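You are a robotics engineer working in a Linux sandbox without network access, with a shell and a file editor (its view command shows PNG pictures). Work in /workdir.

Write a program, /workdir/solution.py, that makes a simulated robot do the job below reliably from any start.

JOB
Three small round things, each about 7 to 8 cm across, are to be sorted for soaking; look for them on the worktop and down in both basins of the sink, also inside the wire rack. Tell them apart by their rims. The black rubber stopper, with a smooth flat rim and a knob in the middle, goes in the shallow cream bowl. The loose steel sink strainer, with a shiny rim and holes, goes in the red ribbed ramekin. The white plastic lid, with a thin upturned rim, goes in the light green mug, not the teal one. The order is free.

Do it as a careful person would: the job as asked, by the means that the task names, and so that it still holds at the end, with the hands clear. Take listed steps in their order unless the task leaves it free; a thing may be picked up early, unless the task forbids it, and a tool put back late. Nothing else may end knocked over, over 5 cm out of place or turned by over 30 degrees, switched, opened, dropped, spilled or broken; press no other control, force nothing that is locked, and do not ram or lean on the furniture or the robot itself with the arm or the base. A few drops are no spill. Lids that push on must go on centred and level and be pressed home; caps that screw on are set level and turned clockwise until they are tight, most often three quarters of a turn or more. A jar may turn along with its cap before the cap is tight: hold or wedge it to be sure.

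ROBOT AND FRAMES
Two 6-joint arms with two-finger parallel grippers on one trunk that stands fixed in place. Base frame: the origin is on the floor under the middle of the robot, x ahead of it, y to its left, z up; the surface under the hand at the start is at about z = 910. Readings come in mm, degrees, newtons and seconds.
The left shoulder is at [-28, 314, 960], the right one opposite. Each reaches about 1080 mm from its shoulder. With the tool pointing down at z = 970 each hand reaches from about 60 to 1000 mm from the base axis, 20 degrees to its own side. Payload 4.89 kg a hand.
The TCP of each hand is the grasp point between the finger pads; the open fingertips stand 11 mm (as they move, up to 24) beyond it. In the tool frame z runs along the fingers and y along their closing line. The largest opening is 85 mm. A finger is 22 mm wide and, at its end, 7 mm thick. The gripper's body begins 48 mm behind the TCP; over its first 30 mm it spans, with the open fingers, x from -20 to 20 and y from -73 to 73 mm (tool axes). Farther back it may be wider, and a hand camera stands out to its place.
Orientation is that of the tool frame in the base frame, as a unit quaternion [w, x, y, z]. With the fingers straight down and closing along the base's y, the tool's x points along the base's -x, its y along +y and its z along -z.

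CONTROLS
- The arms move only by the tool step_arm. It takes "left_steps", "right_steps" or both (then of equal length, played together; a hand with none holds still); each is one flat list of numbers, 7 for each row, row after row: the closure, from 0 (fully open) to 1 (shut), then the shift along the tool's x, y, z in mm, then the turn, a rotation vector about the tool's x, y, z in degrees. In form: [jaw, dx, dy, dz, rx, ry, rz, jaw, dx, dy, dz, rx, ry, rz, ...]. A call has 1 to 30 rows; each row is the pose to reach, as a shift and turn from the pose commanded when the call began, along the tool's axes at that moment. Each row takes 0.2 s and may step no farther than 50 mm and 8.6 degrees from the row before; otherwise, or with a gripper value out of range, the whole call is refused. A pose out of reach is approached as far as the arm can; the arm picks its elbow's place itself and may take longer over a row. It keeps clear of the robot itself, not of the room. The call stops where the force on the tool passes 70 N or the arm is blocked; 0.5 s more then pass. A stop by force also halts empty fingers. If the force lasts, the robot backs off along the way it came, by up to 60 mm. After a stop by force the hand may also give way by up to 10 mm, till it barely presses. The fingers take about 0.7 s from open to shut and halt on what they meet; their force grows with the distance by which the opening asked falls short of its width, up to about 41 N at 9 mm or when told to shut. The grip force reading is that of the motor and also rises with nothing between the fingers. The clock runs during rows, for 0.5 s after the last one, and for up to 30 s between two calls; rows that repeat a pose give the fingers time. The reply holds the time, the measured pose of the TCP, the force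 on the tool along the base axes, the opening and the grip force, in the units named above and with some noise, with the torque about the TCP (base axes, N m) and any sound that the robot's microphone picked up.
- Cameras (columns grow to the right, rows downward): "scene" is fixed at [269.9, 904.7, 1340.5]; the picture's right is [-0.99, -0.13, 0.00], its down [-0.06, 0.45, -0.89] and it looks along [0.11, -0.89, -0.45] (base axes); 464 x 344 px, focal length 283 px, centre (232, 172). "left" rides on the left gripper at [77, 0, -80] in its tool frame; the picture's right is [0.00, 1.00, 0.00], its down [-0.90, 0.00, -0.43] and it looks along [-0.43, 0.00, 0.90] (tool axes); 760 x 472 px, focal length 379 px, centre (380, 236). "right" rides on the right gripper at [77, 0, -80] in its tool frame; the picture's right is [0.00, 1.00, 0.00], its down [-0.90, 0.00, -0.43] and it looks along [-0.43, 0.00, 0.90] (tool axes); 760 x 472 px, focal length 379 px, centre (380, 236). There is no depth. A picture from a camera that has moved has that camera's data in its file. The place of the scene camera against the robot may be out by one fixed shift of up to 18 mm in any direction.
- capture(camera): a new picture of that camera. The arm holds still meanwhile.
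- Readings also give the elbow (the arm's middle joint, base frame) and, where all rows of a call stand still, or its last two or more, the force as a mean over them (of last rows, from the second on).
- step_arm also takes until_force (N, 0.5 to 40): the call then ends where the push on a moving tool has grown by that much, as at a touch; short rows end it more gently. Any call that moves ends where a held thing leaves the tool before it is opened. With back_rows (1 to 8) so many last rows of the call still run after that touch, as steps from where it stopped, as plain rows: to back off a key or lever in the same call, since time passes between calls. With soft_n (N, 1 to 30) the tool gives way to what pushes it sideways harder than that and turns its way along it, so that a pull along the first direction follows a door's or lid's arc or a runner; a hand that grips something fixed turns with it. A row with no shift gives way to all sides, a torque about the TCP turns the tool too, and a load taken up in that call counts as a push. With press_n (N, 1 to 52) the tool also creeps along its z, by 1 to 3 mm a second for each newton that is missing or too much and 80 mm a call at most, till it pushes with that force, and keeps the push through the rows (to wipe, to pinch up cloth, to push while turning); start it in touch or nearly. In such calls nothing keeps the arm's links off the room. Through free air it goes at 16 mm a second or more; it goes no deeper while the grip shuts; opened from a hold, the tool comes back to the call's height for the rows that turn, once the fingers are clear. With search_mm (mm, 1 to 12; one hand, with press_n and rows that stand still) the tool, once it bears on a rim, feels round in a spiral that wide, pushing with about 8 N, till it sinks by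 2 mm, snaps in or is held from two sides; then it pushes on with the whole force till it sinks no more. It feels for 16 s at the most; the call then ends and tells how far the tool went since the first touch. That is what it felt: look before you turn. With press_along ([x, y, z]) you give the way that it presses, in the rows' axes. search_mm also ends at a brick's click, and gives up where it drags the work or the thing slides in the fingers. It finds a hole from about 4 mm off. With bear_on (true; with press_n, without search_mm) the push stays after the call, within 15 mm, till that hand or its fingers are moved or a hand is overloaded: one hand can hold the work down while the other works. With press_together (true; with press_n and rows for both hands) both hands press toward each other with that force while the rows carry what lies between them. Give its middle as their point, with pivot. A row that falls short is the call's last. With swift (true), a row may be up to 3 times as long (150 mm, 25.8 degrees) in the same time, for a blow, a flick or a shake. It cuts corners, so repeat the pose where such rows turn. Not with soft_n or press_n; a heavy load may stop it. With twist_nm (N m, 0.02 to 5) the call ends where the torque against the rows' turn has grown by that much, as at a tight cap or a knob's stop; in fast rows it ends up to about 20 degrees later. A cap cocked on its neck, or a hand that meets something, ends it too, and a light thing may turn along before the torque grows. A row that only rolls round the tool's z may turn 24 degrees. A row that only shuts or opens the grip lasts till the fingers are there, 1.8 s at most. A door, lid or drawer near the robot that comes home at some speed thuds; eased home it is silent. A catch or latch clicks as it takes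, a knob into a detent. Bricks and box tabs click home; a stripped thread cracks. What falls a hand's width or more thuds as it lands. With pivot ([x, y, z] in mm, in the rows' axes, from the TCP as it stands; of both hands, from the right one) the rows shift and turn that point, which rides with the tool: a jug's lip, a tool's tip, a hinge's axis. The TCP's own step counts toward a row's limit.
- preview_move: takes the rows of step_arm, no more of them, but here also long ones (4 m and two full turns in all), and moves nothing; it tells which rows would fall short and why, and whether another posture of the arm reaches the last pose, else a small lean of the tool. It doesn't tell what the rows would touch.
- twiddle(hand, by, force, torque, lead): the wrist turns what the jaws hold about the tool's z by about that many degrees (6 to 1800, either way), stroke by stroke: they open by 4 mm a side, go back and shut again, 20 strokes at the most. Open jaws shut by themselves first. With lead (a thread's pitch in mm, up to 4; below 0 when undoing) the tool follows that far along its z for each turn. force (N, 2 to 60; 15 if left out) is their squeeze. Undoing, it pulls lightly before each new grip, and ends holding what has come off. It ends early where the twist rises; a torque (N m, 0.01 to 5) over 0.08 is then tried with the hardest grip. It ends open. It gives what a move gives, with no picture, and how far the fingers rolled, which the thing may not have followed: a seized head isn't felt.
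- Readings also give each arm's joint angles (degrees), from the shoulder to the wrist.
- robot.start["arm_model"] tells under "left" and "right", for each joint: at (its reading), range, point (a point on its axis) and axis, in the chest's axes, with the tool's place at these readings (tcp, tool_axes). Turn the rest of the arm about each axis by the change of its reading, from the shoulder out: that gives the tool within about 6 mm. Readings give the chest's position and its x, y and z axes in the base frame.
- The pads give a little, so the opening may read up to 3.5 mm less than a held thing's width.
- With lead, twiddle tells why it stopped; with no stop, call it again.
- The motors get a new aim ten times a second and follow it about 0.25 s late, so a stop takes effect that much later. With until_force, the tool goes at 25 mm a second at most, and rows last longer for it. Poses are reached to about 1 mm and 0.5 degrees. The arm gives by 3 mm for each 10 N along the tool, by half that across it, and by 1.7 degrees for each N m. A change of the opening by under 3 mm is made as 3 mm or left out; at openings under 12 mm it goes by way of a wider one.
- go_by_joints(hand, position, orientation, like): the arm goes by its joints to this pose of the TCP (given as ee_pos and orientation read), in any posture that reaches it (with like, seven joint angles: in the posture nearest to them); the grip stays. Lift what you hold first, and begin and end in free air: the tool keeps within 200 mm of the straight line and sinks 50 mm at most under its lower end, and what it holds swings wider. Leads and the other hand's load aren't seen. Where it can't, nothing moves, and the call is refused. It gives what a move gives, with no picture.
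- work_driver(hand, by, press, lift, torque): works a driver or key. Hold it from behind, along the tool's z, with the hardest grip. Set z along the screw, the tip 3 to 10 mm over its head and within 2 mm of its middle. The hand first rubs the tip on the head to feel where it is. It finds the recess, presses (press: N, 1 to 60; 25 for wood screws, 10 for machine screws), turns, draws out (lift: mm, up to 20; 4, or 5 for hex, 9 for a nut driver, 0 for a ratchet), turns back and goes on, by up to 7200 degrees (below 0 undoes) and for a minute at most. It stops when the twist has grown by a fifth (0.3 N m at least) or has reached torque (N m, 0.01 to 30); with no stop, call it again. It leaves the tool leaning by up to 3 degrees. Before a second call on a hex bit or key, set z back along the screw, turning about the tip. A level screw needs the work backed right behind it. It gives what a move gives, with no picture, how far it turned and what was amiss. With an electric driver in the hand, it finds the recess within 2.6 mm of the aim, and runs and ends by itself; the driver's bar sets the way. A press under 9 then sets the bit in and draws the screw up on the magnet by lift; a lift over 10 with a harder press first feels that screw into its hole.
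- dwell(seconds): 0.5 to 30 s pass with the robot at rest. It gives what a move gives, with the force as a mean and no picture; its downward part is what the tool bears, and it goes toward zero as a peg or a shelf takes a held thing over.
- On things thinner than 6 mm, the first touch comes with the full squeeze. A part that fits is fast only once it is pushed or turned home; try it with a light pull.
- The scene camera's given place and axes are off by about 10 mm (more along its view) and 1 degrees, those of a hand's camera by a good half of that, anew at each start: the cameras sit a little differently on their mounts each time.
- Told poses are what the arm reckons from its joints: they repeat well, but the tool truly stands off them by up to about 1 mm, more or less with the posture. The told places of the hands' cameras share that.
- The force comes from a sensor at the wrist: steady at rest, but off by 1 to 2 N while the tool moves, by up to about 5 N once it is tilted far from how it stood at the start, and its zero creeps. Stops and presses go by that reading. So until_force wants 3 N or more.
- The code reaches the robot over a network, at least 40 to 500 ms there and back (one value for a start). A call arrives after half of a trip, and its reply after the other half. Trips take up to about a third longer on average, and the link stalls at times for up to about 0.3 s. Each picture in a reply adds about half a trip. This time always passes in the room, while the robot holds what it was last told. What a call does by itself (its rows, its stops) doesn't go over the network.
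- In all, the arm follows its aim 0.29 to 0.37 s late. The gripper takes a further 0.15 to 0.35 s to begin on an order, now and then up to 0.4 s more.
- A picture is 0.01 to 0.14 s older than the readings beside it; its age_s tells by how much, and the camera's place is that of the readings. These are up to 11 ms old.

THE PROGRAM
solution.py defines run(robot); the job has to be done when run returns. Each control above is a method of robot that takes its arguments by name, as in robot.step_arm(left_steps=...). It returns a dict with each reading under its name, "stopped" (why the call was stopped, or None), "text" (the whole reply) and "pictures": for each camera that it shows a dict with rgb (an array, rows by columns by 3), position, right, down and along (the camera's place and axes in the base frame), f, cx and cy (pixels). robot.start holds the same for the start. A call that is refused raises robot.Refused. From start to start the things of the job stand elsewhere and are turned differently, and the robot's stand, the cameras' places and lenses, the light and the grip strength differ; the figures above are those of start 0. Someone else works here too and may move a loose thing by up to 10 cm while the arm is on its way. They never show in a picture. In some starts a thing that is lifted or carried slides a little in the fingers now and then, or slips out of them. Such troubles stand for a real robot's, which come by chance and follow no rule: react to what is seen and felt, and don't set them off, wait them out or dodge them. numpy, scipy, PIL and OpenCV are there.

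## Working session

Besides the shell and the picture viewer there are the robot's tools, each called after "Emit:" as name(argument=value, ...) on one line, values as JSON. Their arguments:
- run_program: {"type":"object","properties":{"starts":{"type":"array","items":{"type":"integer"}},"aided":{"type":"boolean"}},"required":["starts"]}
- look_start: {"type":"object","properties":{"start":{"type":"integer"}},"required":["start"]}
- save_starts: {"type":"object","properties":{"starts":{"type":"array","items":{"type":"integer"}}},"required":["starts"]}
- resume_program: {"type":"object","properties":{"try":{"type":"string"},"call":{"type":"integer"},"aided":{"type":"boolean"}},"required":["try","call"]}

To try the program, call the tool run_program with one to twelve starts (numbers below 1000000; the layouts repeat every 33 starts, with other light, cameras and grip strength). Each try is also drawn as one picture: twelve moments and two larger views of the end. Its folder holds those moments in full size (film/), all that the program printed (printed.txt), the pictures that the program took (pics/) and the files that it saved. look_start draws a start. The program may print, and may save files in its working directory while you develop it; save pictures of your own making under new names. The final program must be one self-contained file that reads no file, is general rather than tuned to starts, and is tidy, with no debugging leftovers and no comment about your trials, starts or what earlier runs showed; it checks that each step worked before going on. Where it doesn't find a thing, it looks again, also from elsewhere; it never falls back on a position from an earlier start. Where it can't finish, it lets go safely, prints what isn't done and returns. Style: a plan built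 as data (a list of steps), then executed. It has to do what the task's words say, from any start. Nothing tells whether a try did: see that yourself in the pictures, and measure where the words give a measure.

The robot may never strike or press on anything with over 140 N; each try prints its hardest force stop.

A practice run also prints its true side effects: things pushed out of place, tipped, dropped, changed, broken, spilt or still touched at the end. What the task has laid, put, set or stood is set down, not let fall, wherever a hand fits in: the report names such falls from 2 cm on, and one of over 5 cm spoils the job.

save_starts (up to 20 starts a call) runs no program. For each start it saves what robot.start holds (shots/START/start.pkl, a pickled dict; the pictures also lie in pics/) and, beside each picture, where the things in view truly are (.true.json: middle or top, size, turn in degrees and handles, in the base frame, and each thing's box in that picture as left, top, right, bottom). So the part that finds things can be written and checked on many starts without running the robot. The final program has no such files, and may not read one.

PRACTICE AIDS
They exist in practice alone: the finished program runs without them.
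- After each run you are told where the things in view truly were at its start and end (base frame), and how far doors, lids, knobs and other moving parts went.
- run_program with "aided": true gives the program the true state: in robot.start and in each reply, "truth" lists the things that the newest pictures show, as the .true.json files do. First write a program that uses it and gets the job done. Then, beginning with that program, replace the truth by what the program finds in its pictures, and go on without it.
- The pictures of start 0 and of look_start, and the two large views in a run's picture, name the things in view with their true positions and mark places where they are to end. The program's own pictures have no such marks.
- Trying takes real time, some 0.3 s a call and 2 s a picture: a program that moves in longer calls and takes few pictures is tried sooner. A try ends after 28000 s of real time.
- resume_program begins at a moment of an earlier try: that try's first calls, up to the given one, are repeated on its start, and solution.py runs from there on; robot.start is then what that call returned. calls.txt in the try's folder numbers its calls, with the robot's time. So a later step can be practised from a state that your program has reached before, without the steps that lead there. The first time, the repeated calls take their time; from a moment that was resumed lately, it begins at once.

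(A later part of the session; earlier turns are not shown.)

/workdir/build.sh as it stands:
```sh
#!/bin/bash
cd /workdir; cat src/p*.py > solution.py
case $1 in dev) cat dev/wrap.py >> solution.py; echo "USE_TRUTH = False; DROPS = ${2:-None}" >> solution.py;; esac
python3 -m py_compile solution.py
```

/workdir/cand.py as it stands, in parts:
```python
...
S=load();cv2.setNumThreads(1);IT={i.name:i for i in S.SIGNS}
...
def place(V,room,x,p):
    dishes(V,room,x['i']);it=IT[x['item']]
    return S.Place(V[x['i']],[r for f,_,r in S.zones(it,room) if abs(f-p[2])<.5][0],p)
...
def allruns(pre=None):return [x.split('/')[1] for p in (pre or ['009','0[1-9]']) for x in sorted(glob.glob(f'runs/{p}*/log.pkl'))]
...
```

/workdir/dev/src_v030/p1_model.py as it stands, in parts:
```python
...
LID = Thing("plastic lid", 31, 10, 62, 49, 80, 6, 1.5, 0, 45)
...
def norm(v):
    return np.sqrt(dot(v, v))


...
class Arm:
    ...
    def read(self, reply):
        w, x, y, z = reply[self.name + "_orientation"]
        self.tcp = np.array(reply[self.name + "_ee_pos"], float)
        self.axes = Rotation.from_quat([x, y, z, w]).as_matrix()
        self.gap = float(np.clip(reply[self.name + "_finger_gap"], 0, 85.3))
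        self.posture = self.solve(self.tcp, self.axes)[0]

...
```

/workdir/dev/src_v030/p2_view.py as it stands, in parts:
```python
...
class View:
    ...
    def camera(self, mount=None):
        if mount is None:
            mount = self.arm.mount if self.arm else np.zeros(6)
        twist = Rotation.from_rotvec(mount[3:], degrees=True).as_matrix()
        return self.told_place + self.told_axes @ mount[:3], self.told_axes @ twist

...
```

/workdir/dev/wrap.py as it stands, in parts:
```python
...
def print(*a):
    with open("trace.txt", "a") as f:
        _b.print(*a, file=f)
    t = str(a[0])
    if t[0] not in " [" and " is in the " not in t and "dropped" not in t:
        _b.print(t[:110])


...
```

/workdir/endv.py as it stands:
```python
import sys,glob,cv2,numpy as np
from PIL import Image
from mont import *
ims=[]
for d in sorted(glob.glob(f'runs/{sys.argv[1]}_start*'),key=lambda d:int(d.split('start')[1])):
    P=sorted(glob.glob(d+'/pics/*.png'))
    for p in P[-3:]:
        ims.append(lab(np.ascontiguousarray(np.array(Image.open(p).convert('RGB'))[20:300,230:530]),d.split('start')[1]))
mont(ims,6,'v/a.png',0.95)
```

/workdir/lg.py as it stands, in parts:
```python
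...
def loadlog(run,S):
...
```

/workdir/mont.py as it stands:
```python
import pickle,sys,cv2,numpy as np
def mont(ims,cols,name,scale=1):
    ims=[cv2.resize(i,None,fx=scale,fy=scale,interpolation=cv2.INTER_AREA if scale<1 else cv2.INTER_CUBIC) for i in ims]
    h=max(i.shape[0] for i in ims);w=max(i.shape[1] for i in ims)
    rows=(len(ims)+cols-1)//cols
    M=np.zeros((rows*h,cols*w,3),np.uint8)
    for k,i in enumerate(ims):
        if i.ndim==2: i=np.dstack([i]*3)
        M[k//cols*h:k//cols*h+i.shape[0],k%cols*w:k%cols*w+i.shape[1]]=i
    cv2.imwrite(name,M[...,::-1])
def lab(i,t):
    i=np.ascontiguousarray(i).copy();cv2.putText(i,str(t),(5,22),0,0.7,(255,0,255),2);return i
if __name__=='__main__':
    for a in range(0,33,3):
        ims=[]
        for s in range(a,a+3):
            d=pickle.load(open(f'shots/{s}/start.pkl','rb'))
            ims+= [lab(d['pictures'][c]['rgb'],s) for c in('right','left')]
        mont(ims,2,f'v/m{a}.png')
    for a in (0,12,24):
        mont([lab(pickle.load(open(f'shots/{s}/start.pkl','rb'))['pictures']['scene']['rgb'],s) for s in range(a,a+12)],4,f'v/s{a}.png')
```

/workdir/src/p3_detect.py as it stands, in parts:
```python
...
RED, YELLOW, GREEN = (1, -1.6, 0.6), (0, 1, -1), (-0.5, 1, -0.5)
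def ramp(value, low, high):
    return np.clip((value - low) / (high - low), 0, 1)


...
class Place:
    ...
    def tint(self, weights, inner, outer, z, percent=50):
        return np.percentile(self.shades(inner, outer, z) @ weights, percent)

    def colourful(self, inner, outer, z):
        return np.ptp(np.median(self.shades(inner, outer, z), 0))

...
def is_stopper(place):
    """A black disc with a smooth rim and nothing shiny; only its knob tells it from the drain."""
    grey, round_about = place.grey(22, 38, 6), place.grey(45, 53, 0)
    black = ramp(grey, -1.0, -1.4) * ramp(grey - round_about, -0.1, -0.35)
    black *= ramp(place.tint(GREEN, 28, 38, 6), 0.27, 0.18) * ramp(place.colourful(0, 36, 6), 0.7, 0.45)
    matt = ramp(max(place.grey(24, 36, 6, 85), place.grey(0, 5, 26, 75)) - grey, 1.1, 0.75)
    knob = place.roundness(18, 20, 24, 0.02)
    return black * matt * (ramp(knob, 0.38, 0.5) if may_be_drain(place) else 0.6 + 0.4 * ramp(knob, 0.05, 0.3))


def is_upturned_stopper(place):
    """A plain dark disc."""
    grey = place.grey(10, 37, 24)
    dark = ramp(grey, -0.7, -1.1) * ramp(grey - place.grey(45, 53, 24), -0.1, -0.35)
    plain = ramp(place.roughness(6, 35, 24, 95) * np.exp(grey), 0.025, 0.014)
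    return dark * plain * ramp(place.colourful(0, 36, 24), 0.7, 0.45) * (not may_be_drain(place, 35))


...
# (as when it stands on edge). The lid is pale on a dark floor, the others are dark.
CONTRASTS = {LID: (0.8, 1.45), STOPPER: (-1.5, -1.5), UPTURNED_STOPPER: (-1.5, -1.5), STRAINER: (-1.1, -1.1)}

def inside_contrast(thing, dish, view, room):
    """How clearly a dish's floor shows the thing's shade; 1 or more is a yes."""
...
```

```bash
cd /workdir && python3 - <<'E'
p='src/p3_detect.py'
s=open(p).read()
s=s.replace("black *= ramp(place.tint(GREEN, 28, 38, 6), 0.27, 0.18) * ramp(place.colourful(0, 36, 6), 0.7, 0.45)","black *= ramp(place.tint(GREEN, 28, 38, 6), 0.32, 0.22) * ramp(place.colourful(0, 36, 6), 1.1, 0.8)")
s=s.replace("ramp(place.colourful(0, 36, 24), 0.7, 0.45)","ramp(place.colourful(0, 36, 24), 0.85, 0.6)")
open(p,'w').write(s)
E
grep -n "colourful" src/p3_detect.py; grep -h "inside plastic lid" runs/03*/trace.txt | head -100 | awk '{print $NF}' | sort -n | tr '\n' ' '; echo; grep -h "inside plastic lid" runs/039*/trace.txt | head; cat ins3.py; ls runs | tail -30
```

```text
61:    def colourful(self, inner, outer, z):
97:    return white * ramp(place.speckles(21, 7), 0.01, 0.005) * ramp(place.colourful(0, 24, 7), 0.56, 0.4)
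111:    black *= ramp(place.tint(GREEN, 28, 38, 6), 0.32, 0.22) * ramp(place.colourful(0, 36, 6), 1.1, 0.8)
122:    return dark * plain * ramp(place.colourful(0, 36, 24), 0.85, 0.6) * (not may_be_drain(place, 35))
False False False False False False True True True True True True True True True True True True True True True True True True True True True True True True True True True True True True True 
      inside plastic lid 1.68 truth True
      inside plastic lid 1.12 truth True
      inside plastic lid 1.36 truth True
      inside plastic lid 1.5 truth True
      inside plastic lid 1.97 truth True
      inside plastic lid 1.95 truth True
      inside plastic lid 0.3 truth False
      inside plastic lid 0.26 truth False
      inside plastic lid 0.25 truth False
      inside plastic lid 1.08 truth True
from cand import *
np.set_printoptions(precision=2,suppress=True,linewidth=200)
O=[]
for r in allruns(sys.argv[1:]):
    V,room,A,D=loadlog(r,S)
    for v in V:
        d=S.MUG;p=v.F.get(d.name)
        if p is None:continue
        e=v.camera()[0]-p
        if S.norm(e[:2])>.25*e[2]:continue
        t=v.F.get(S.LID.name);ins=(t is None and not v.hold and 'lies_in' in v.e['stack']) or t is not None and S.norm((t-p)[:2])<30 and t[2]<945
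        g=S.level_grid((-36,37),(-36,37),15,1);lv,seen=S.levels(v,room,room.to_sink(p)+g);lv=S.blur(lv,1.5)
        e=e@room.axes;m=g+(e-g)*(90-15)/(e[2]-15);seen&=S.norm(m[...,:2])<36;rr=S.norm(g[...,:2])
        if seen[rr<30].mean()<.4:continue
        o=[]
        for L in (lv[...,0],lv.mean(-1)):
            X=np.where(seen&(rr<30),L,-9).astype(np.float32);best=-9
            for x,y,_ in S.circle(19,24)[:12]:
                k=cv2.line(np.zeros((41,41),np.uint8),(round(20-x),round(20-y)),(round(20+x),round(20+y)),1)
                best=max(best,cv2.erode(X,k,borderValue=-9).max())
            o+=[best,best-np.percentile(L[seen&(rr<36)],4)]
        O.append((bool(ins),r[:3]+r[9:],v.index,kind(v),np.array(o),round(seen[rr<30].mean(),1)))
for o in sorted(O,key=lambda o:(o[0],o[4][1])):print(*o)
029_start4151
030_start5000
030_start5001
030_start5002
030_start5003
030_start5004
030_start5005
030_start5006
030_start5007
030_start5008
030_start5009
030_start5010
030_start5011
031_start5003
031_start5007
031_start5008
031_start5009
031_start5011
039_start5011
039_start6020
039_start6024
039_start6054
039_start6062
039_start6084
039_start6085
039_start6092
039_start6118
039_start6121
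039_start6123
039_start6133
```

```bash
cd /workdir && cat cand.py; grep -h "inside plastic lid" runs/*/trace.txt | awk '{print $NF, $(NF-2)}' | sort -k1,1 -k2,2n | awk '{a[$1]=a[$1]" "$2} END{for(k in a)print k, a[k]}'; for t in "stopper" "strainer"; do grep -h "inside .*$t" runs/*/trace.txt | awk '{print $NF, $(NF-2)}' | sort -k1,1 -k2,2n | awk '{a[$1]=a[$1]" "$2} END{for(k in a)print k, a[k]}'; done
```

```text
# all rim candidates in the logged views, labelled; cached per run
from lg import *
import sys,time,os
from multiprocessing import Pool
S=load();cv2.setNumThreads(1);IT={i.name:i for i in S.SIGNS}
def kind(v):return [s for s in v.e['stack'] if s not in('look_at','g','take_views','<genexpr>','spot','look_again')][0]
def dishes(V,room,i):
    F={}
    for v in V[::-1]+V[:i+1]:F.update(v.F)
    room.places={d:F[d.name]*[1,1,0]+[0,0,910] for d in(S.BOWL,S.MUG,S.RAMEKIN) if d.name in F}
def place(V,room,x,p):
    dishes(V,room,x['i']);it=IT[x['item']]
    return S.Place(V[x['i']],[r for f,_,r in S.zones(it,room) if abs(f-p[2])<.5][0],p)
def one(r):
    f=f'cache/{r}.pkl'
    if os.path.exists(f):return pickle.load(open(f,'rb'))
    V,room,A,D=loadlog(r,S);out=[]
    for v in V[:34]:
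        if not v.T:continue
        dishes(V,room,v.index)
        for it in S.SIGNS:
            if v.hold and v.hold.thing is it or isinstance(it,S.Dish) and v.index%3:continue
            t=v.F.get(it.name);odd=t is not None and isinstance(it,S.Thing) and (v.T[it.name].get('tilt',0)%180>15 or it is S.LID and (t[2]>913 or t[2]<900))
            vis=0;C=[]
            for floor,rg,rm in S.zones(it,room):
                if t is not None and not odd and abs(t[2]-floor)<6:
                    ring=t+S.circle(it.radius,24)+[0,0,S.SIGNS[it].rise];vis=(v.sample(ring[None])[1]&S.in_sight(rm,v,room.to_sink(ring[None]))).mean()
                rg=S.visible_part(v,rm,floor,*rg)
                if rg:C+=[c for c in S.rims(S.SIGNS[it],v,rm,floor,*rg) if not room.kept_out(c[1]+[0,0,10])]
            lab_=[0 if t is None else 2 if odd and S.norm((p-t)[:2])<45 else 1 if S.norm(p-t)<12 else 0 for s,p in C]
            out.append(dict(run=r,i=v.index,item=it.name,C=C,lab=lab_,vis=vis,t=t,dist=None if t is None else S.norm(t-v.camera()[0]),kind=kind(v)))
    pickle.dump(out,open(f,'wb'));return out
def allruns(pre=None):return [x.split('/')[1] for p in (pre or ['009','0[1-9]']) for x in sorted(glob.glob(f'runs/{p}*/log.pkl'))]
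if __name__=='__main__':
    os.makedirs('cache',exist_ok=True);t=time.time();R=sum(Pool(2).map(one,allruns(sys.argv[1:]),1),[]);print(time.time()-t,len(R))
True  0.97 1.01 1.01 1.07 1.07 1.08 1.12 1.12 1.13 1.13 1.13 1.14 1.15 1.15 1.17 1.19 1.2 1.2 1.2 1.21 1.21 1.23 1.24 1.24 1.24 1.25 1.26 1.27 1.27 1.28 1.3 1.3 1.3 1.31 1.31 1.33 1.34 1.34 1.34 1.34 1.34 1.35 1.36 1.36 1.36 1.36 1.37 1.38 1.4 1.4 1.41 1.41 1.41 1.42 1.42 1.43 1.45 1.47 1.47 1.48 1.49 1.5 1.5 1.51 1.51 1.53 1.53 1.54 1.54 1.56 1.57 1.57 1.58 1.58 1.58 1.6 1.61 1.62 1.63 1.63 1.64 1.64 1.64 1.65 1.66 1.68 1.68 1.69 1.7 1.7 1.7 1.7 1.7 1.7 1.71 1.71 1.71 1.72 1.72 1.72 1.74 1.74 1.74 1.74 1.75 1.75 1.78 1.8 1.8 1.81 1.81 1.82 1.82 1.82 1.82 1.84 1.87 1.87 1.88 1.88 1.91 1.95 1.95 1.97 1.97 1.97 1.97 2.01 2.01 2.01 2.04 2.05 2.07 2.09 2.11 2.11 2.14 2.16
False  0.17 0.2 0.2 0.21 0.21 0.24 0.25 0.25 0.26 0.26 0.27 0.27 0.28 0.3 0.31 0.31 0.31 0.32 0.33 0.33 0.34 0.34 0.34 0.35 0.35 0.36 0.36 0.36 0.36 0.36 0.37 0.37 0.38 0.38 0.39 0.4 0.41 0.42 0.42 0.43 0.43 0.46 0.51 0.57 0.61
True  1.35 1.36 1.42 1.42 1.48 1.48 1.48 1.48 1.5 1.5 1.5 1.52 1.52 1.52 1.53 1.53 1.53 1.53 1.53 1.53 1.54 1.55 1.56 1.57 1.58 1.58 1.58 1.59 1.59 1.6 1.6 1.61 1.61 1.61 1.61 1.62 1.63 1.63 1.63 1.63 1.63 1.63 1.64 1.65 1.65 1.66 1.67 1.68 1.69 1.7 1.7 1.7 1.71 1.71 1.73 1.73 1.74 1.75 1.76 1.76 1.76 1.77 1.78 1.78 1.78 1.78 1.78 1.78 1.79 1.79 1.79 1.79 1.79 1.8 1.81 1.81 1.81 1.81 1.81 1.81 1.82 1.82 1.82 1.82 1.83 1.85 1.85 1.85 1.85 1.87 1.87 1.87 1.87 1.87 1.88 1.88 1.89 1.89 1.89 1.89 1.89 1.89 1.89 1.89 1.89 1.91 1.92 1.93 1.93 1.93 1.94 1.95 1.97 1.98 2.0 2.0 2.02 2.04 2.04 2.05
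False  0.3 0.31 0.31 0.31 0.32 0.32 0.32 0.32 0.32 0.32 0.33 0.33 0.33 0.33 0.33 0.33 0.33 0.34 0.34 0.35 0.36 0.4 0.41 0.44 0.49 0.49 0.49 0.5 0.5 0.51 0.51 0.51 0.52 0.52 0.52 0.52 0.52 0.52 0.53 0.53 0.53 0.53 0.53 0.53 0.53 0.54 0.54 0.55 0.55 0.56 0.58 0.58 0.58 0.58 0.58 0.58 0.58 0.59 0.59 0.61
True  1.4 1.52 1.53 1.53 1.63 1.64 1.65 1.66 1.67 1.68 1.7 1.71 1.73 1.74 1.74 1.76 1.77 1.78 1.78 1.81 1.82 1.82 1.83 1.83 1.84 1.84 1.84 1.85 1.86 1.86 1.86 1.87 1.88 1.88 1.88 1.88 1.88 1.89 1.89 1.89 1.89 1.9 1.9 1.91 1.91 1.92 1.93 1.94 1.94 1.95 1.95 1.95 1.95 1.96 1.97 1.97 1.97 1.98 1.98 1.99 1.99 2.01 2.02 2.03 2.04 2.04 2.05 2.05 2.05 2.05 2.06 2.06 2.06 2.07 2.07 2.07 2.08 2.08 2.09 2.09 2.09 2.09 2.09 2.09 2.09 2.09 2.09 2.1 2.1 2.1 2.1 2.1 2.1 2.12 2.12 2.13 2.13 2.13 2.14 2.15 2.16 2.16 2.16 2.16 2.16 2.17 2.17 2.17 2.18 2.18 2.19 2.19 2.19 2.2 2.2 2.2 2.21 2.22 2.22 2.22 2.23 2.25 2.25 2.26 2.27 2.3 2.32 2.33
False  0.17 0.21 0.21 0.22 0.24 0.24
```

```bash
cd /workdir && ./build.sh && cat > ins4.py <<'E'
from cand import *
np.set_printoptions(precision=2,suppress=True,linewidth=200)
def one(r):
    O=[]
    try:V,room,A,D=loadlog(r,S)
    except Exception as e:return []
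    for v in V:
        d=S.MUG;p=v.F.get(d.name)
        if p is None or 'lies_in' not in v.e['stack']:continue
        e=v.camera()[0]-p
        if S.norm(e[:2])>.3*e[2]:continue
        t=v.F.get(S.LID.name);ins=(t is None and not v.hold) or t is not None and S.norm((t-p)[:2])<30 and t[2]<945
        room.places={d:p*[1,1,0]+[0,0,910]}
        o=[]
        for c in ((1,1e6),(1e6,1)):
            S.CONTRASTS[S.LID]=c;o.append(S.inside_contrast(S.LID,d,v,room))
        O.append((bool(ins),r[:3]+r[9:],v.index,round(o[0],2),round(o[1],2),t is None))
    return O
if __name__=='__main__':
    O=sum(Pool(2).map(one,allruns(['01[4-9]','02','03']),1),[])
    pickle.dump(O,open('ins4.pkl','wb'))
    T=[o for o in O if o[0]];F=[o for o in O if not o[0]]
    print(len(T),len(F))
    print('true lowest');[print(o) for o in sorted(T,key=lambda o:max(o[3]/.8,o[4]/1.45))[:30]]
    print('false top patch');[print(o) for o in sorted(F,key=lambda o:-o[3])[:8]]
    print('false top streak');[print(o) for o in sorted(F,key=lambda o:-o[4])[:8]]
E
timeout 550 python3 ins4.py
```

```text
96 24
true lowest
(True, '0396092', 25, np.float64(0.78), np.float64(0.94), False)
(True, '0396133', 18, np.float64(0.81), np.float64(0.97), False)
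(True, '0396133', 26, np.float64(0.81), np.float64(0.94), False)
(True, '0396123', 18, np.float64(0.86), np.float64(1.37), False)
(True, '0396062', 16, np.float64(0.88), np.float64(1.13), False)
(True, '0273003', 23, np.float64(0.9), np.float64(1.0), False)
(True, '0274004', 17, np.float64(0.9), np.float64(1.11), False)
(True, '0395011', 27, np.float64(0.91), np.float64(1.08), False)
(True, '0396062', 23, np.float64(0.93), np.float64(1.07), False)
(True, '0396092', 18, np.float64(0.94), np.float64(1.01), False)
(True, '0315009', 18, np.float64(0.96), np.float64(0.99), False)
(True, '0315009', 27, np.float64(0.96), np.float64(1.02), False)
(True, '0294113', 22, np.float64(0.97), np.float64(1.25), False)
(True, '0396084', 25, np.float64(0.97), np.float64(1.35), False)
(True, '0396092', 26, np.float64(0.99), np.float64(1.18), False)
(True, '0284104', 22, np.float64(1.03), np.float64(1.1), False)
(True, '01824', 16, np.float64(1.05), np.float64(1.16), False)
(True, '01832', 40, np.float64(1.05), np.float64(1.24), False)
(True, '0294151', 18, np.float64(1.06), np.float64(1.2), False)
(True, '0396084', 17, np.float64(1.06), np.float64(1.32), False)
(True, '0157', 17, np.float64(1.07), np.float64(1.17), False)
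(True, '0396020', 19, np.float64(1.07), np.float64(1.41), False)
(True, '0294151', 28, np.float64(1.08), np.float64(1.17), False)
(True, '0315007', 28, np.float64(1.08), np.float64(1.32), False)
(True, '0396123', 25, np.float64(1.08), np.float64(1.36), False)
(True, '0147', 25, np.float64(1.09), np.float64(1.15), False)
(True, '0157', 290, np.float64(1.09), np.float64(1.22), False)
(True, '01824', 34, np.float64(1.1), np.float64(1.19), False)
(True, '01410', 22, np.float64(1.12), np.float64(1.62), False)
(True, '0147', 82, np.float64(1.13), np.float64(1.22), False)
false top patch
(False, '01417', 23, np.float64(0.38), np.float64(0.43), False)
(False, '01417', 14, np.float64(0.35), np.float64(0.43), False)
(False, '0294110', 19, np.float64(0.32), np.float64(0.57), False)
(False, '01417', 24, np.float64(0.31), np.float64(0.4), False)
(False, '01417', 15, np.float64(0.3), np.float64(0.4), False)
(False, '0294110', 18, np.float64(0.27), np.float64(0.51), False)
(False, '0274010', 25, np.float64(0.26), np.float64(0.38), False)
(False, '0396054', 14, np.float64(0.24), np.float64(0.34), False)
false top streak
(False, '0294110', 19, np.float64(0.32), np.float64(0.57), False)
(False, '0294110', 18, np.float64(0.27), np.float64(0.51), False)
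(False, '0315011', 14, np.float64(0.09), np.float64(0.49), False)
(False, '0315011', 15, np.float64(0.11), np.float64(0.45), False)
(False, '01417', 14, np.float64(0.35), np.float64(0.43), False)
(False, '01417', 23, np.float64(0.38), np.float64(0.43), False)
(False, '0294110', 17, np.float64(0.21), np.float64(0.41), False)
(False, '01417', 15, np.float64(0.3), np.float64(0.4), False)
```

```bash
cd /workdir && sed -i 's/CONTRASTS = {LID: (0.8, 1.45)/CONTRASTS = {LID: (0.62, 1.45)/' src/p3_detect.py && ./build.sh && awk 'length>112' solution.py; grep -n "^CONTRASTS" solution.py; python3 -c "import solution"; cp -r src dev/src_v040
```

```text
967:CONTRASTS = {LID: (0.62, 1.45), STOPPER: (-1.5, -1.5), UPTURNED_STOPPER: (-1.5, -1.5), STRAINER: (-1.1, -1.1)}
```

Emit:
run_program(starts=[6054,6079,6097,6099,6049,6093,6047,6114,6040,6088,6102,6046])

```text
start 6054: the program ran to its end; ended at 384 s after 111 calls; force stops 0; side effects: none; picture: runs/040_start6054/film.png
truly, at the start (base frame, mm): sink stopper middle [776.0, 430.0, 650.0], turned 92.0 degrees; cream bowl middle [825.0, -358.0, 932.0], turned 147.0 degrees; sink strainer middle [837.0, -27.0, 671.0], turned -90.0 degrees; ramekin middle [631.0, -560.0, 933.0], turned 77.0 degrees; plastic lid middle [573.0, -228.0, 915.0], turned -128.0 degrees; green mug middle [855.0, -609.0, 955.0], turned -131.0 degrees
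truly, at the end (base frame, mm): sink stopper middle [826.0, -358.0, 929.0], turned -26.0 degrees; cream bowl middle [825.0, -358.0, 932.0], turned 147.0 degrees; sink strainer middle [632.0, -561.0, 951.0], turned -123.0 degrees; ramekin middle [631.0, -560.0, 933.0], turned 77.0 degrees; green mug middle [855.0, -609.0, 955.0], turned -131.0 degrees
truly, parts that move: dishwasher program dial turns from 0 (shut) to 240 (open) degrees: 0 at the start, 0 to 0 on the way, 0 at the end; tap lever turns from 0 (shut) to 30 (open) degrees: -0 at the start, -0 to -0 on the way, -0 at the end; tap spout turns from 0 (shut) to 60 (open) degrees: 0 at the start, 0 to 0 on the way, 0 at the end; grinding plate turns from 0 (shut) to 360 (open) degrees: 0 at the start, 0 to 0 on the way, 0 at the end; left sink cupboard door turns from 0 (shut) to 108 (open) degrees: 0 at the start, 0 to 0 on the way, 0 at the end; disposer button slides from 0 (shut) to 5 (open) mm: -0 at the start, -0 to -0 on the way, -0 at the end; right sink cupboard door turns from 0 (shut) to 108 (open) degrees: 0 at the start, 0 to 0 on the way, 0 at the end
the plastic lid is in the light green mug
the sink stopper is in the cream bowl
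the sink strainer is in the red ramekin

start 6079: the program ran to its end; ended at 412 s after 124 calls; force stops 0; side effects: none; picture: runs/040_start6079/film.png
truly, at the start (base frame, mm): sink stopper middle [850.0, 426.0, 650.0], turned 153.0 degrees; cream bowl middle [780.0, -251.0, 932.0], turned 18.0 degrees; sink strainer middle [788.0, 23.0, 671.0], turned -90.0 degrees; ramekin middle [584.0, -531.0, 933.0], turned -64.0 degrees; plastic lid middle [498.0, -91.0, 915.0], turned 176.0 degrees; green mug middle [748.0, -605.0, 955.0], turned 114.0 degrees
truly, at the end (base frame, mm): sink stopper middle [783.0, -252.0, 929.0], turned 105.0 degrees; cream bowl middle [780.0, -251.0, 932.0], turned 18.0 degrees; sink strainer middle [585.0, -533.0, 951.0], turned -123.0 degrees; ramekin middle [584.0, -531.0, 933.0], turned -63.0 degrees; green mug middle [748.0, -605.0, 955.0], turned 114.0 degrees
truly, parts that move: tap lever turns from 0 (shut) to 30 (open) degrees: -0 at the start, -0 to -0 on the way, -0 at the end; temperature collar turns from 0 (shut) to 90 (open) degrees: -0 at the start, -0 to -0 on the way, -0 at the end; tap spout turns from 0 (shut) to 60 (open) degrees: 0 at the start, 0 to 0 on the way, 0 at the end; soap pump slides from 0 (shut) to 13 (open) mm: -0 at the start, -0 to -0 on the way, -0 at the end; grinding plate turns from 0 (shut) to 360 (open) degrees: 0 at the start, 0 to 0 on the way, 0 at the end
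the fingers missed the plastic lid
the sink strainer slipped out of the fingers
the plastic lid is in the light green mug
the sink stopper is in the cream bowl
the sink strainer is in the red ramekin

start 6097: the program ran to its end; ended at 363 s after 99 calls; force stops 0; side effects: none; picture: runs/040_start6097/film.png
truly, at the start (base frame, mm): sink stopper middle [503.0, 345.0, 650.0], turned -146.0 degrees; cream bowl middle [618.0, -318.0, 932.0], turned 41.0 degrees; sink strainer middle [637.0, -27.0, 671.0], turned -90.0 degrees; ramekin middle [324.0, -524.0, 933.0], turned -93.0 degrees; plastic lid middle [334.0, -137.0, 915.0], turned 86.0 degrees; green mug middle [613.0, -536.0, 955.0], turned -80.0 degrees
truly, at the end (base frame, mm): sink stopper middle [619.0, -316.0, 929.0], turned -176.0 degrees; cream bowl middle [618.0, -318.0, 932.0], turned 41.0 degrees; sink strainer middle [325.0, -525.0, 951.0], turned 179.0 degrees; ramekin middle [324.0, -525.0, 933.0], turned -93.0 degrees; plastic lid middle [611.0, -517.0, 922.0], turned 41.0 degrees; green mug middle [613.0, -536.0, 955.0], turned -80.0 degrees
truly, parts that move: tap lever turns from 0 (shut) to 30 (open) degrees: -0 at the start, -0 to -0 on the way, -0 at the end; temperature collar turns from 0 (shut) to 90 (open) degrees: -0 at the start, -0 to -0 on the way, -0 at the end; tap spout turns from 0 (shut) to 60 (open) degrees: 0 at the start, 0 to 0 on the way, 0 at the end; grinding plate turns from 0 (shut) to 360 (open) degrees: 0 at the start, 0 to 0 on the way, 0 at the end
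the plastic lid is in the light green mug
the sink stopper is in the cream bowl
the sink strainer is in the red ramekin

start 6099: the program ran to its end; ended at 355 s after 95 calls; force stops 0; side effects: none; picture: runs/040_start6099/film.png
truly, at the start (base frame, mm): sink stopper middle [584.0, 269.0, 650.0], turned -114.0 degrees; cream bowl middle [393.0, -586.0, 932.0], turned 99.0 degrees; sink strainer middle [687.0, -177.0, 671.0], turned -90.0 degrees; ramekin middle [428.0, -858.0, 933.0], turned -150.0 degrees; plastic lid middle [437.0, -386.0, 915.0], turned 55.0 degrees; green mug middle [672.0, -759.0, 955.0], turned 10.0 degrees
truly, at the end (base frame, mm): sink stopper middle [392.0, -584.0, 929.0], turned 150.0 degrees; cream bowl middle [393.0, -586.0, 932.0], turned 99.0 degrees; sink strainer middle [428.0, -858.0, 951.0], turned -178.0 degrees; ramekin middle [428.0, -858.0, 933.0], turned -150.0 degrees; green mug middle [672.0, -759.0, 955.0], turned 9.0 degrees
truly, parts that move: tap lever turns from 0 (shut) to 30 (open) degrees: -0 at the start, -0 to -0 on the way, -0 at the end; temperature collar turns from 0 (shut) to 90 (open) degrees: -0 at the start, -0 to -0 on the way, -0 at the end; tap spout turns from 0 (shut) to 60 (open) degrees: 0 at the start, 0 to 0 on the way, 0 at the end; grinding plate turns from 0 (shut) to 360 (open) degrees: 0 at the start, 0 to 0 on the way, 0 at the end
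the sink strainer slipped out of the fingers
the plastic lid is in the light green mug
the sink stopper is in the cream bowl
the sink strainer is in the red ramekin

start 6049: the program ran to its end; ended at 374 s after 111 calls; force stops 0; side effects: none; picture: runs/040_start6049/film.png
truly, at the start (base frame, mm): sink stopper middle [703.0, 441.0, 650.0], turned 128.0 degrees; cream bowl middle [653.0, -298.0, 932.0], turned 45.0 degrees; sink strainer middle [787.0, -27.0, 671.0], turned -90.0 degrees; ramekin middle [559.0, -499.0, 933.0], turned 120.0 degrees; plastic lid middle [444.0, -96.0, 915.0], turned 57.0 degrees; green mug middle [865.0, -297.0, 955.0], turned -8.0 degrees
truly, at the end (base frame, mm): sink stopper middle [651.0, -298.0, 929.0], turned -15.0 degrees; cream bowl middle [653.0, -298.0, 932.0], turned 45.0 degrees; sink strainer middle [559.0, -498.0, 951.0], turned -136.0 degrees; ramekin middle [558.0, -500.0, 933.0], turned 120.0 degrees; green mug middle [865.0, -297.0, 955.0], turned -8.0 degrees
truly, parts that move: dishwasher program dial turns from 0 (shut) to 240 (open) degrees: 0 at the start, 0 to 0 on the way, 0 at the end; tap lever turns from 0 (shut) to 30 (open) degrees: -0 at the start, -0 to -0 on the way, -0 at the end; temperature collar turns from 0 (shut) to 90 (open) degrees: -0 at the start, -0 to -0 on the way, -0 at the end; tap spout turns from 0 (shut) to 60 (open) degrees: 0 at the start, 0 to 0 on the way, 0 at the end; grinding plate turns from 0 (shut) to 360 (open) degrees: 0 at the start, 0 to 0 on the way, 0 at the end; disposer button slides from 0 (shut) to 5 (open) mm: -0 at the start, -0 to -0 on the way, -0 at the end
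the plastic lid slipped out of the fingers
the fingers missed the sink stopper
the plastic lid is in the light green mug
the sink stopper is in the cream bowl
the sink strainer is in the red ramekin

start 6093: the program ran to its end; ended at 370 s after 101 calls; force stops 0; side effects: none; picture: runs/040_start6093/film.png
truly, at the start (base frame, mm): sink stopper middle [900.0, 483.0, 650.0], turned 173.0 degrees; cream bowl middle [669.0, -273.0, 932.0], turned -86.0 degrees; sink strainer middle [787.0, -27.0, 671.0], turned -90.0 degrees; ramekin middle [604.0, -716.0, 933.0], turned -134.0 degrees; plastic lid middle [510.0, -347.0, 915.0], turned 122.0 degrees; green mug middle [699.0, -519.0, 955.0], turned -15.0 degrees
truly, at the end (base frame, mm): sink stopper middle [670.0, -275.0, 929.0], turned 104.0 degrees; cream bowl middle [669.0, -273.0, 932.0], turned -86.0 degrees; sink strainer middle [605.0, -717.0, 951.0], turned -92.0 degrees; ramekin middle [604.0, -716.0, 933.0], turned -134.0 degrees; green mug middle [699.0, -519.0, 955.0], turned -15.0 degrees
truly, parts that move: dishwasher program dial turns from 0 (shut) to 240 (open) degrees: 0 at the start, 0 to 0 on the way, 0 at the end; tap lever turns from 0 (shut) to 30 (open) degrees: -0 at the start, -0 to -0 on the way, -0 at the end; temperature collar turns from 0 (shut) to 90 (open) degrees: -0 at the start, -0 to -0 on the way, -0 at the end; tap spout turns from 0 (shut) to 60 (open) degrees: 0 at the start, 0 to 0 on the way, 0 at the end; grinding plate turns from 0 (shut) to 360 (open) degrees: 0 at the start, 0 to 0 on the way, 0 at the end; disposer button slides from 0 (shut) to 5 (open) mm: -0 at the start, -0 to -0 on the way, -0 at the end; right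 sink cupboard door turns from 0 (shut) to 108 (open) degrees: 0 at the start, 0 to 0 on the way, 0 at the end; right cupboard drawer slides from 0 (shut) to 555 (open) mm: 0 at the start, 0 to 0 on the way, 0 at the end
the plastic lid slipped out of the fingers
the plastic lid is in the light green mug
the sink stopper is in the cream bowl
the sink strainer is in the red ramekin

start 6047: the program ran to its end; ended at 365 s after 111 calls; force stops 0; side effects: none; picture: runs/040_start6047/film.png
truly, at the start (base frame, mm): sink stopper middle [897.0, 542.0, 650.0], turned -106.0 degrees; cream bowl middle [817.0, -259.0, 932.0], turned -109.0 degrees; sink strainer middle [838.0, 23.0, 671.0], turned -90.0 degrees; ramekin middle [509.0, -339.0, 933.0], turned -86.0 degrees; plastic lid middle [649.0, -116.0, 915.0], turned -68.0 degrees; green mug middle [729.0, -554.0, 955.0], turned 150.0 degrees
truly, at the end (base frame, mm): sink stopper middle [817.0, -257.0, 929.0], turned -169.0 degrees; cream bowl middle [817.0, -259.0, 932.0], turned -109.0 degrees; sink strainer middle [508.0, -339.0, 951.0], turned -75.0 degrees; ramekin middle [509.0, -339.0, 933.0], turned -86.0 degrees; green mug middle [729.0, -554.0, 955.0], turned 150.0 degrees
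truly, parts that move: dishwasher program dial turns from 0 (shut) to 240 (open) degrees: 0 at the start, 0 to 0 on the way, 0 at the end; tap lever turns from 0 (shut) to 30 (open) degrees: -0 at the start, -0 to -0 on the way, -0 at the end; tap spout turns from 0 (shut) to 60 (open) degrees: 0 at the start, 0 to 0 on the way, 0 at the end; soap pump slides from 0 (shut) to 13 (open) mm: -0 at the start, -0 to -0 on the way, -0 at the end; grinding plate turns from 0 (shut) to 360 (open) degrees: 0 at the start, 0 to 0 on the way, 0 at the end; disposer button slides from 0 (shut) to 5 (open) mm: -0 at the start, -0 to -0 on the way, -0 at the end
the fingers missed the sink stopper
the plastic lid is in the light green mug
the sink stopper is in the cream bowl
the sink strainer is in the red ramekin

start 6114: the program ran to its end; ended at 356 s after 105 calls; force stops 0; side effects: none; picture: runs/040_start6114/film.png
truly, at the start (base frame, mm): sink stopper middle [755.0, 848.0, 650.0], turned 104.0 degrees; cream bowl middle [819.0, -64.0, 932.0], turned -87.0 degrees; sink strainer middle [738.0, 273.0, 671.0], turned -90.0 degrees; ramekin middle [442.0, -199.0, 933.0], turned -162.0 degrees; plastic lid middle [382.0, 322.0, 915.0], turned 127.0 degrees; green mug middle [606.0, -64.0, 955.0], turned 171.0 degrees
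truly, at the end (base frame, mm): sink stopper middle [819.0, -65.0, 929.0], turned 33.0 degrees; cream bowl middle [819.0, -64.0, 932.0], turned -87.0 degrees; sink strainer middle [440.0, -199.0, 950.0], turned -133.0 degrees; ramekin middle [441.0, -201.0, 933.0], turned -162.0 degrees; green mug middle [606.0, -64.0, 955.0], turned 171.0 degrees
truly, parts that move: tap lever turns from 0 (shut) to 30 (open) degrees: -0 at the start, -0 to -0 on the way, -0 at the end; temperature collar turns from 0 (shut) to 90 (open) degrees: -0 at the start, -0 to -0 on the way, -0 at the end; tap spout turns from 0 (shut) to 60 (open) degrees: 0 at the start, 0 to 0 on the way, 0 at the end; soap pump slides from 0 (shut) to 13 (open) mm: -0 at the start, -0 to -0 on the way, -0 at the end; grinding plate turns from 0 (shut) to 360 (open) degrees: 0 at the start, 0 to 0 on the way, 0 at the end
the fingers missed the plastic lid
the plastic lid is in the light green mug
the sink stopper is in the cream bowl
the sink strainer is in the red ramekin

start 6040: the program ran to its end; ended at 350 s after 101 calls; force stops 0; side effects: none; picture: runs/040_start6040/film.png
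truly, at the start (base frame, mm): sink stopper middle [901.0, 427.0, 650.0], turned -48.0 degrees; cream bowl middle [621.0, -220.0, 932.0], turned -90.0 degrees; sink strainer middle [788.0, 23.0, 671.0], turned -90.0 degrees; ramekin middle [471.0, -276.0, 933.0], turned -179.0 degrees; plastic lid middle [429.0, -377.0, 915.0], turned 89.0 degrees; green mug middle [589.0, -604.0, 955.0], turned -33.0 degrees; dishwasher program dial middle [433.0, -415.0, 777.0], turned to 0.0 degrees (shut 0.0, open 240.0)
truly, at the end (base frame, mm): sink stopper middle [621.0, -221.0, 929.0], turned -96.0 degrees; cream bowl middle [621.0, -220.0, 932.0], turned -90.0 degrees; sink strainer middle [470.0, -277.0, 951.0], turned -110.0 degrees; ramekin middle [471.0, -276.0, 933.0], turned -179.0 degrees; plastic lid middle [575.0, -594.0, 922.0], turned 78.0 degrees; green mug middle [589.0, -604.0, 955.0], turned -33.0 degrees
truly, parts that move: dishwasher program dial turns from 0 (shut) to 240 (open) degrees: 0 at the start, 0 to 0 on the way, 0 at the end; tap lever turns from 0 (shut) to 30 (open) degrees: -0 at the start, -0 to -0 on the way, -0 at the end; temperature collar turns from 0 (shut) to 90 (open) degrees: -0 at the start, -0 to -0 on the way, -0 at the end; tap spout turns from 0 (shut) to 60 (open) degrees: 0 at the start, 0 to 0 on the way, 0 at the end; grinding plate turns from 0 (shut) to 360 (open) degrees: 0 at the start, 0 to 0 on the way, 0 at the end; disposer button slides from 0 (shut) to 5 (open) mm: -0 at the start, -0 to -0 on the way, -0 at the end; right sink cupboard door turns from 0 (shut) to 108 (open) degrees: 0 at the start, 0 to 0 on the way, 0 at the end
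the fingers missed the plastic lid
the plastic lid is in the light green mug
the sink stopper is in the cream bowl
the sink strainer is in the red ramekin

start 6088: the program ran to its end; ended at 309 s after 89 calls; force stops 0; side effects: none; picture: runs/040_start6088/film.png
truly, at the start (base frame, mm): sink stopper middle [313.0, 964.0, 650.0], turned 33.0 degrees; cream bowl middle [827.0, 349.0, 932.0], turned 54.0 degrees; sink strainer middle [647.0, 608.0, 671.0], turned -45.0 degrees; ramekin middle [743.0, 91.0, 933.0], turned -54.0 degrees; plastic lid middle [624.0, 187.0, 915.0], turned -117.0 degrees; green mug middle [900.0, 46.0, 955.0], turned 68.0 degrees; tap spout middle [525.0, 932.0, 1233.0], turned to 0.0 degrees (shut 0.0, open 60.0)
truly, at the end (base frame, mm): sink stopper middle [830.0, 348.0, 929.0], turned -42.0 degrees; cream bowl middle [827.0, 349.0, 932.0], turned 54.0 degrees; sink strainer middle [744.0, 92.0, 951.0], turned -90.0 degrees; ramekin middle [743.0, 91.0, 933.0], turned -54.0 degrees; plastic lid middle [894.0, 28.0, 922.0], turned -113.0 degrees; green mug middle [900.0, 46.0, 955.0], turned 68.0 degrees
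truly, parts that move: tap spout turns from 0 (shut) to 60 (open) degrees: 0 at the start, 0 to 0 on the way, 0 at the end; tap lever turns from 0 (shut) to 30 (open) degrees: -0 at the start, -0 to -0 on the way, -0 at the end; temperature collar turns from 0 (shut) to 90 (open) degrees: -0 at the start, -0 to -0 on the way, -0 at the end; soap pump slides from 0 (shut) to 13 (open) mm: -0 at the start, -0 to -0 on the way, -0 at the end; grinding plate turns from 0 (shut) to 360 (open) degrees: 0 at the start, 0 to 0 on the way, 0 at the end
the plastic lid is in the light green mug
the sink stopper is in the cream bowl
the sink strainer is in the red ramekin

start 6102: the program ran to its end; ended at 396 s after 114 calls; force stops 0; side effects: none; picture: runs/040_start6102/film.png
truly, at the start (base frame, mm): sink stopper middle [655.0, 800.0, 650.0], turned 120.0 degrees; cream bowl middle [676.0, -85.0, 932.0], turned -109.0 degrees; sink strainer middle [687.0, 223.0, 671.0], turned -90.0 degrees; ramekin middle [470.0, -491.0, 933.0], turned 177.0 degrees; plastic lid middle [456.0, -162.0, 915.0], turned -104.0 degrees; green mug middle [628.0, -329.0, 955.0], turned -170.0 degrees
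truly, at the end (base frame, mm): cream bowl middle [676.0, -85.0, 932.0], turned -109.0 degrees; sink strainer middle [470.0, -490.0, 951.0], turned 178.0 degrees; ramekin middle [470.0, -491.0, 933.0], turned 177.0 degrees; plastic lid middle [647.0, -325.0, 922.0], turned -115.0 degrees; green mug middle [628.0, -329.0, 955.0], turned -170.0 degrees
truly, parts that move: tap lever turns from 0 (shut) to 30 (open) degrees: -0 at the start, -0 to -0 on the way, -0 at the end; temperature collar turns from 0 (shut) to 90 (open) degrees: -0 at the start, -0 to -0 on the way, -0 at the end; tap spout turns from 0 (shut) to 60 (open) degrees: 0 at the start, 0 to 0 on the way, 0 at the end; soap pump slides from 0 (shut) to 13 (open) mm: -0 at the start, -0 to -0 on the way, -0 at the end; grinding plate turns from 0 (shut) to 360 (open) degrees: 0 at the start, 0 to 0 on the way, 0 at the end; left sink cupboard door turns from 0 (shut) to 108 (open) degrees: 0 at the start, 0 to 0 on the way, 0 at the end; disposer button slides from 0 (shut) to 5 (open) mm: -0 at the start, -0 to -0 on the way, -0 at the end; right sink cupboard door turns from 0 (shut) to 108 (open) degrees: 0 at the start, 0 to 0 on the way, 0 at the end
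the fingers missed the sink strainer
the sink strainer is not where it was
the plastic lid is in the light green mug
the sink stopper is in the cream bowl
the sink strainer is in the red ramekin

start 6046: the program ran to its end; ended at 402 s after 111 calls; force stops 0; side effects: none; picture: runs/040_start6046/film.png
truly, at the start (base frame, mm): sink stopper middle [850.0, 426.0, 650.0], turned 153.0 degrees; cream bowl middle [780.0, -251.0, 932.0], turned 18.0 degrees; sink strainer middle [788.0, 23.0, 671.0], turned -90.0 degrees; ramekin middle [584.0, -531.0, 933.0], turned -64.0 degrees; plastic lid middle [498.0, -91.0, 915.0], turned 176.0 degrees; green mug middle [748.0, -605.0, 955.0], turned 114.0 degrees; dishwasher program dial middle [433.0, -415.0, 777.0], turned to 0.0 degrees (shut 0.0, open 240.0)
truly, at the end (base frame, mm): sink stopper middle [782.0, -252.0, 929.0], turned 105.0 degrees; cream bowl middle [780.0, -251.0, 932.0], turned 18.0 degrees; sink strainer middle [586.0, -531.0, 951.0], turned -105.0 degrees; ramekin middle [584.0, -531.0, 933.0], turned -64.0 degrees; green mug middle [748.0, -605.0, 955.0], turned 114.0 degrees
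truly, parts that move: dishwasher program dial turns from 0 (shut) to 240 (open) degrees: 0 at the start, 0 to 0 on the way, 0 at the end; temperature collar turns from 0 (shut) to 90 (open) degrees: -0 at the start, -0 to -0 on the way, -0 at the end; tap spout turns from 0 (shut) to 60 (open) degrees: 0 at the start, 0 to 0 on the way, 0 at the end; grinding plate turns from 0 (shut) to 360 (open) degrees: 0 at the start, 0 to 0 on the way, 0 at the end; disposer button slides from 0 (shut) to 5 (open) mm: -0 at the start, -0 to -0 on the way, -0 at the end; right sink cupboard door turns from 0 (shut) to 108 (open) degrees: 0 at the start, 0 to 0 on the way, 0 at the end
the fingers missed the sink strainer
the plastic lid is in the light green mug
the sink stopper is in the cream bowl
the sink strainer is in the red ramekin
```

```bash
cd /workdir && python3 endv.py 040
```

```text
(no output)
```

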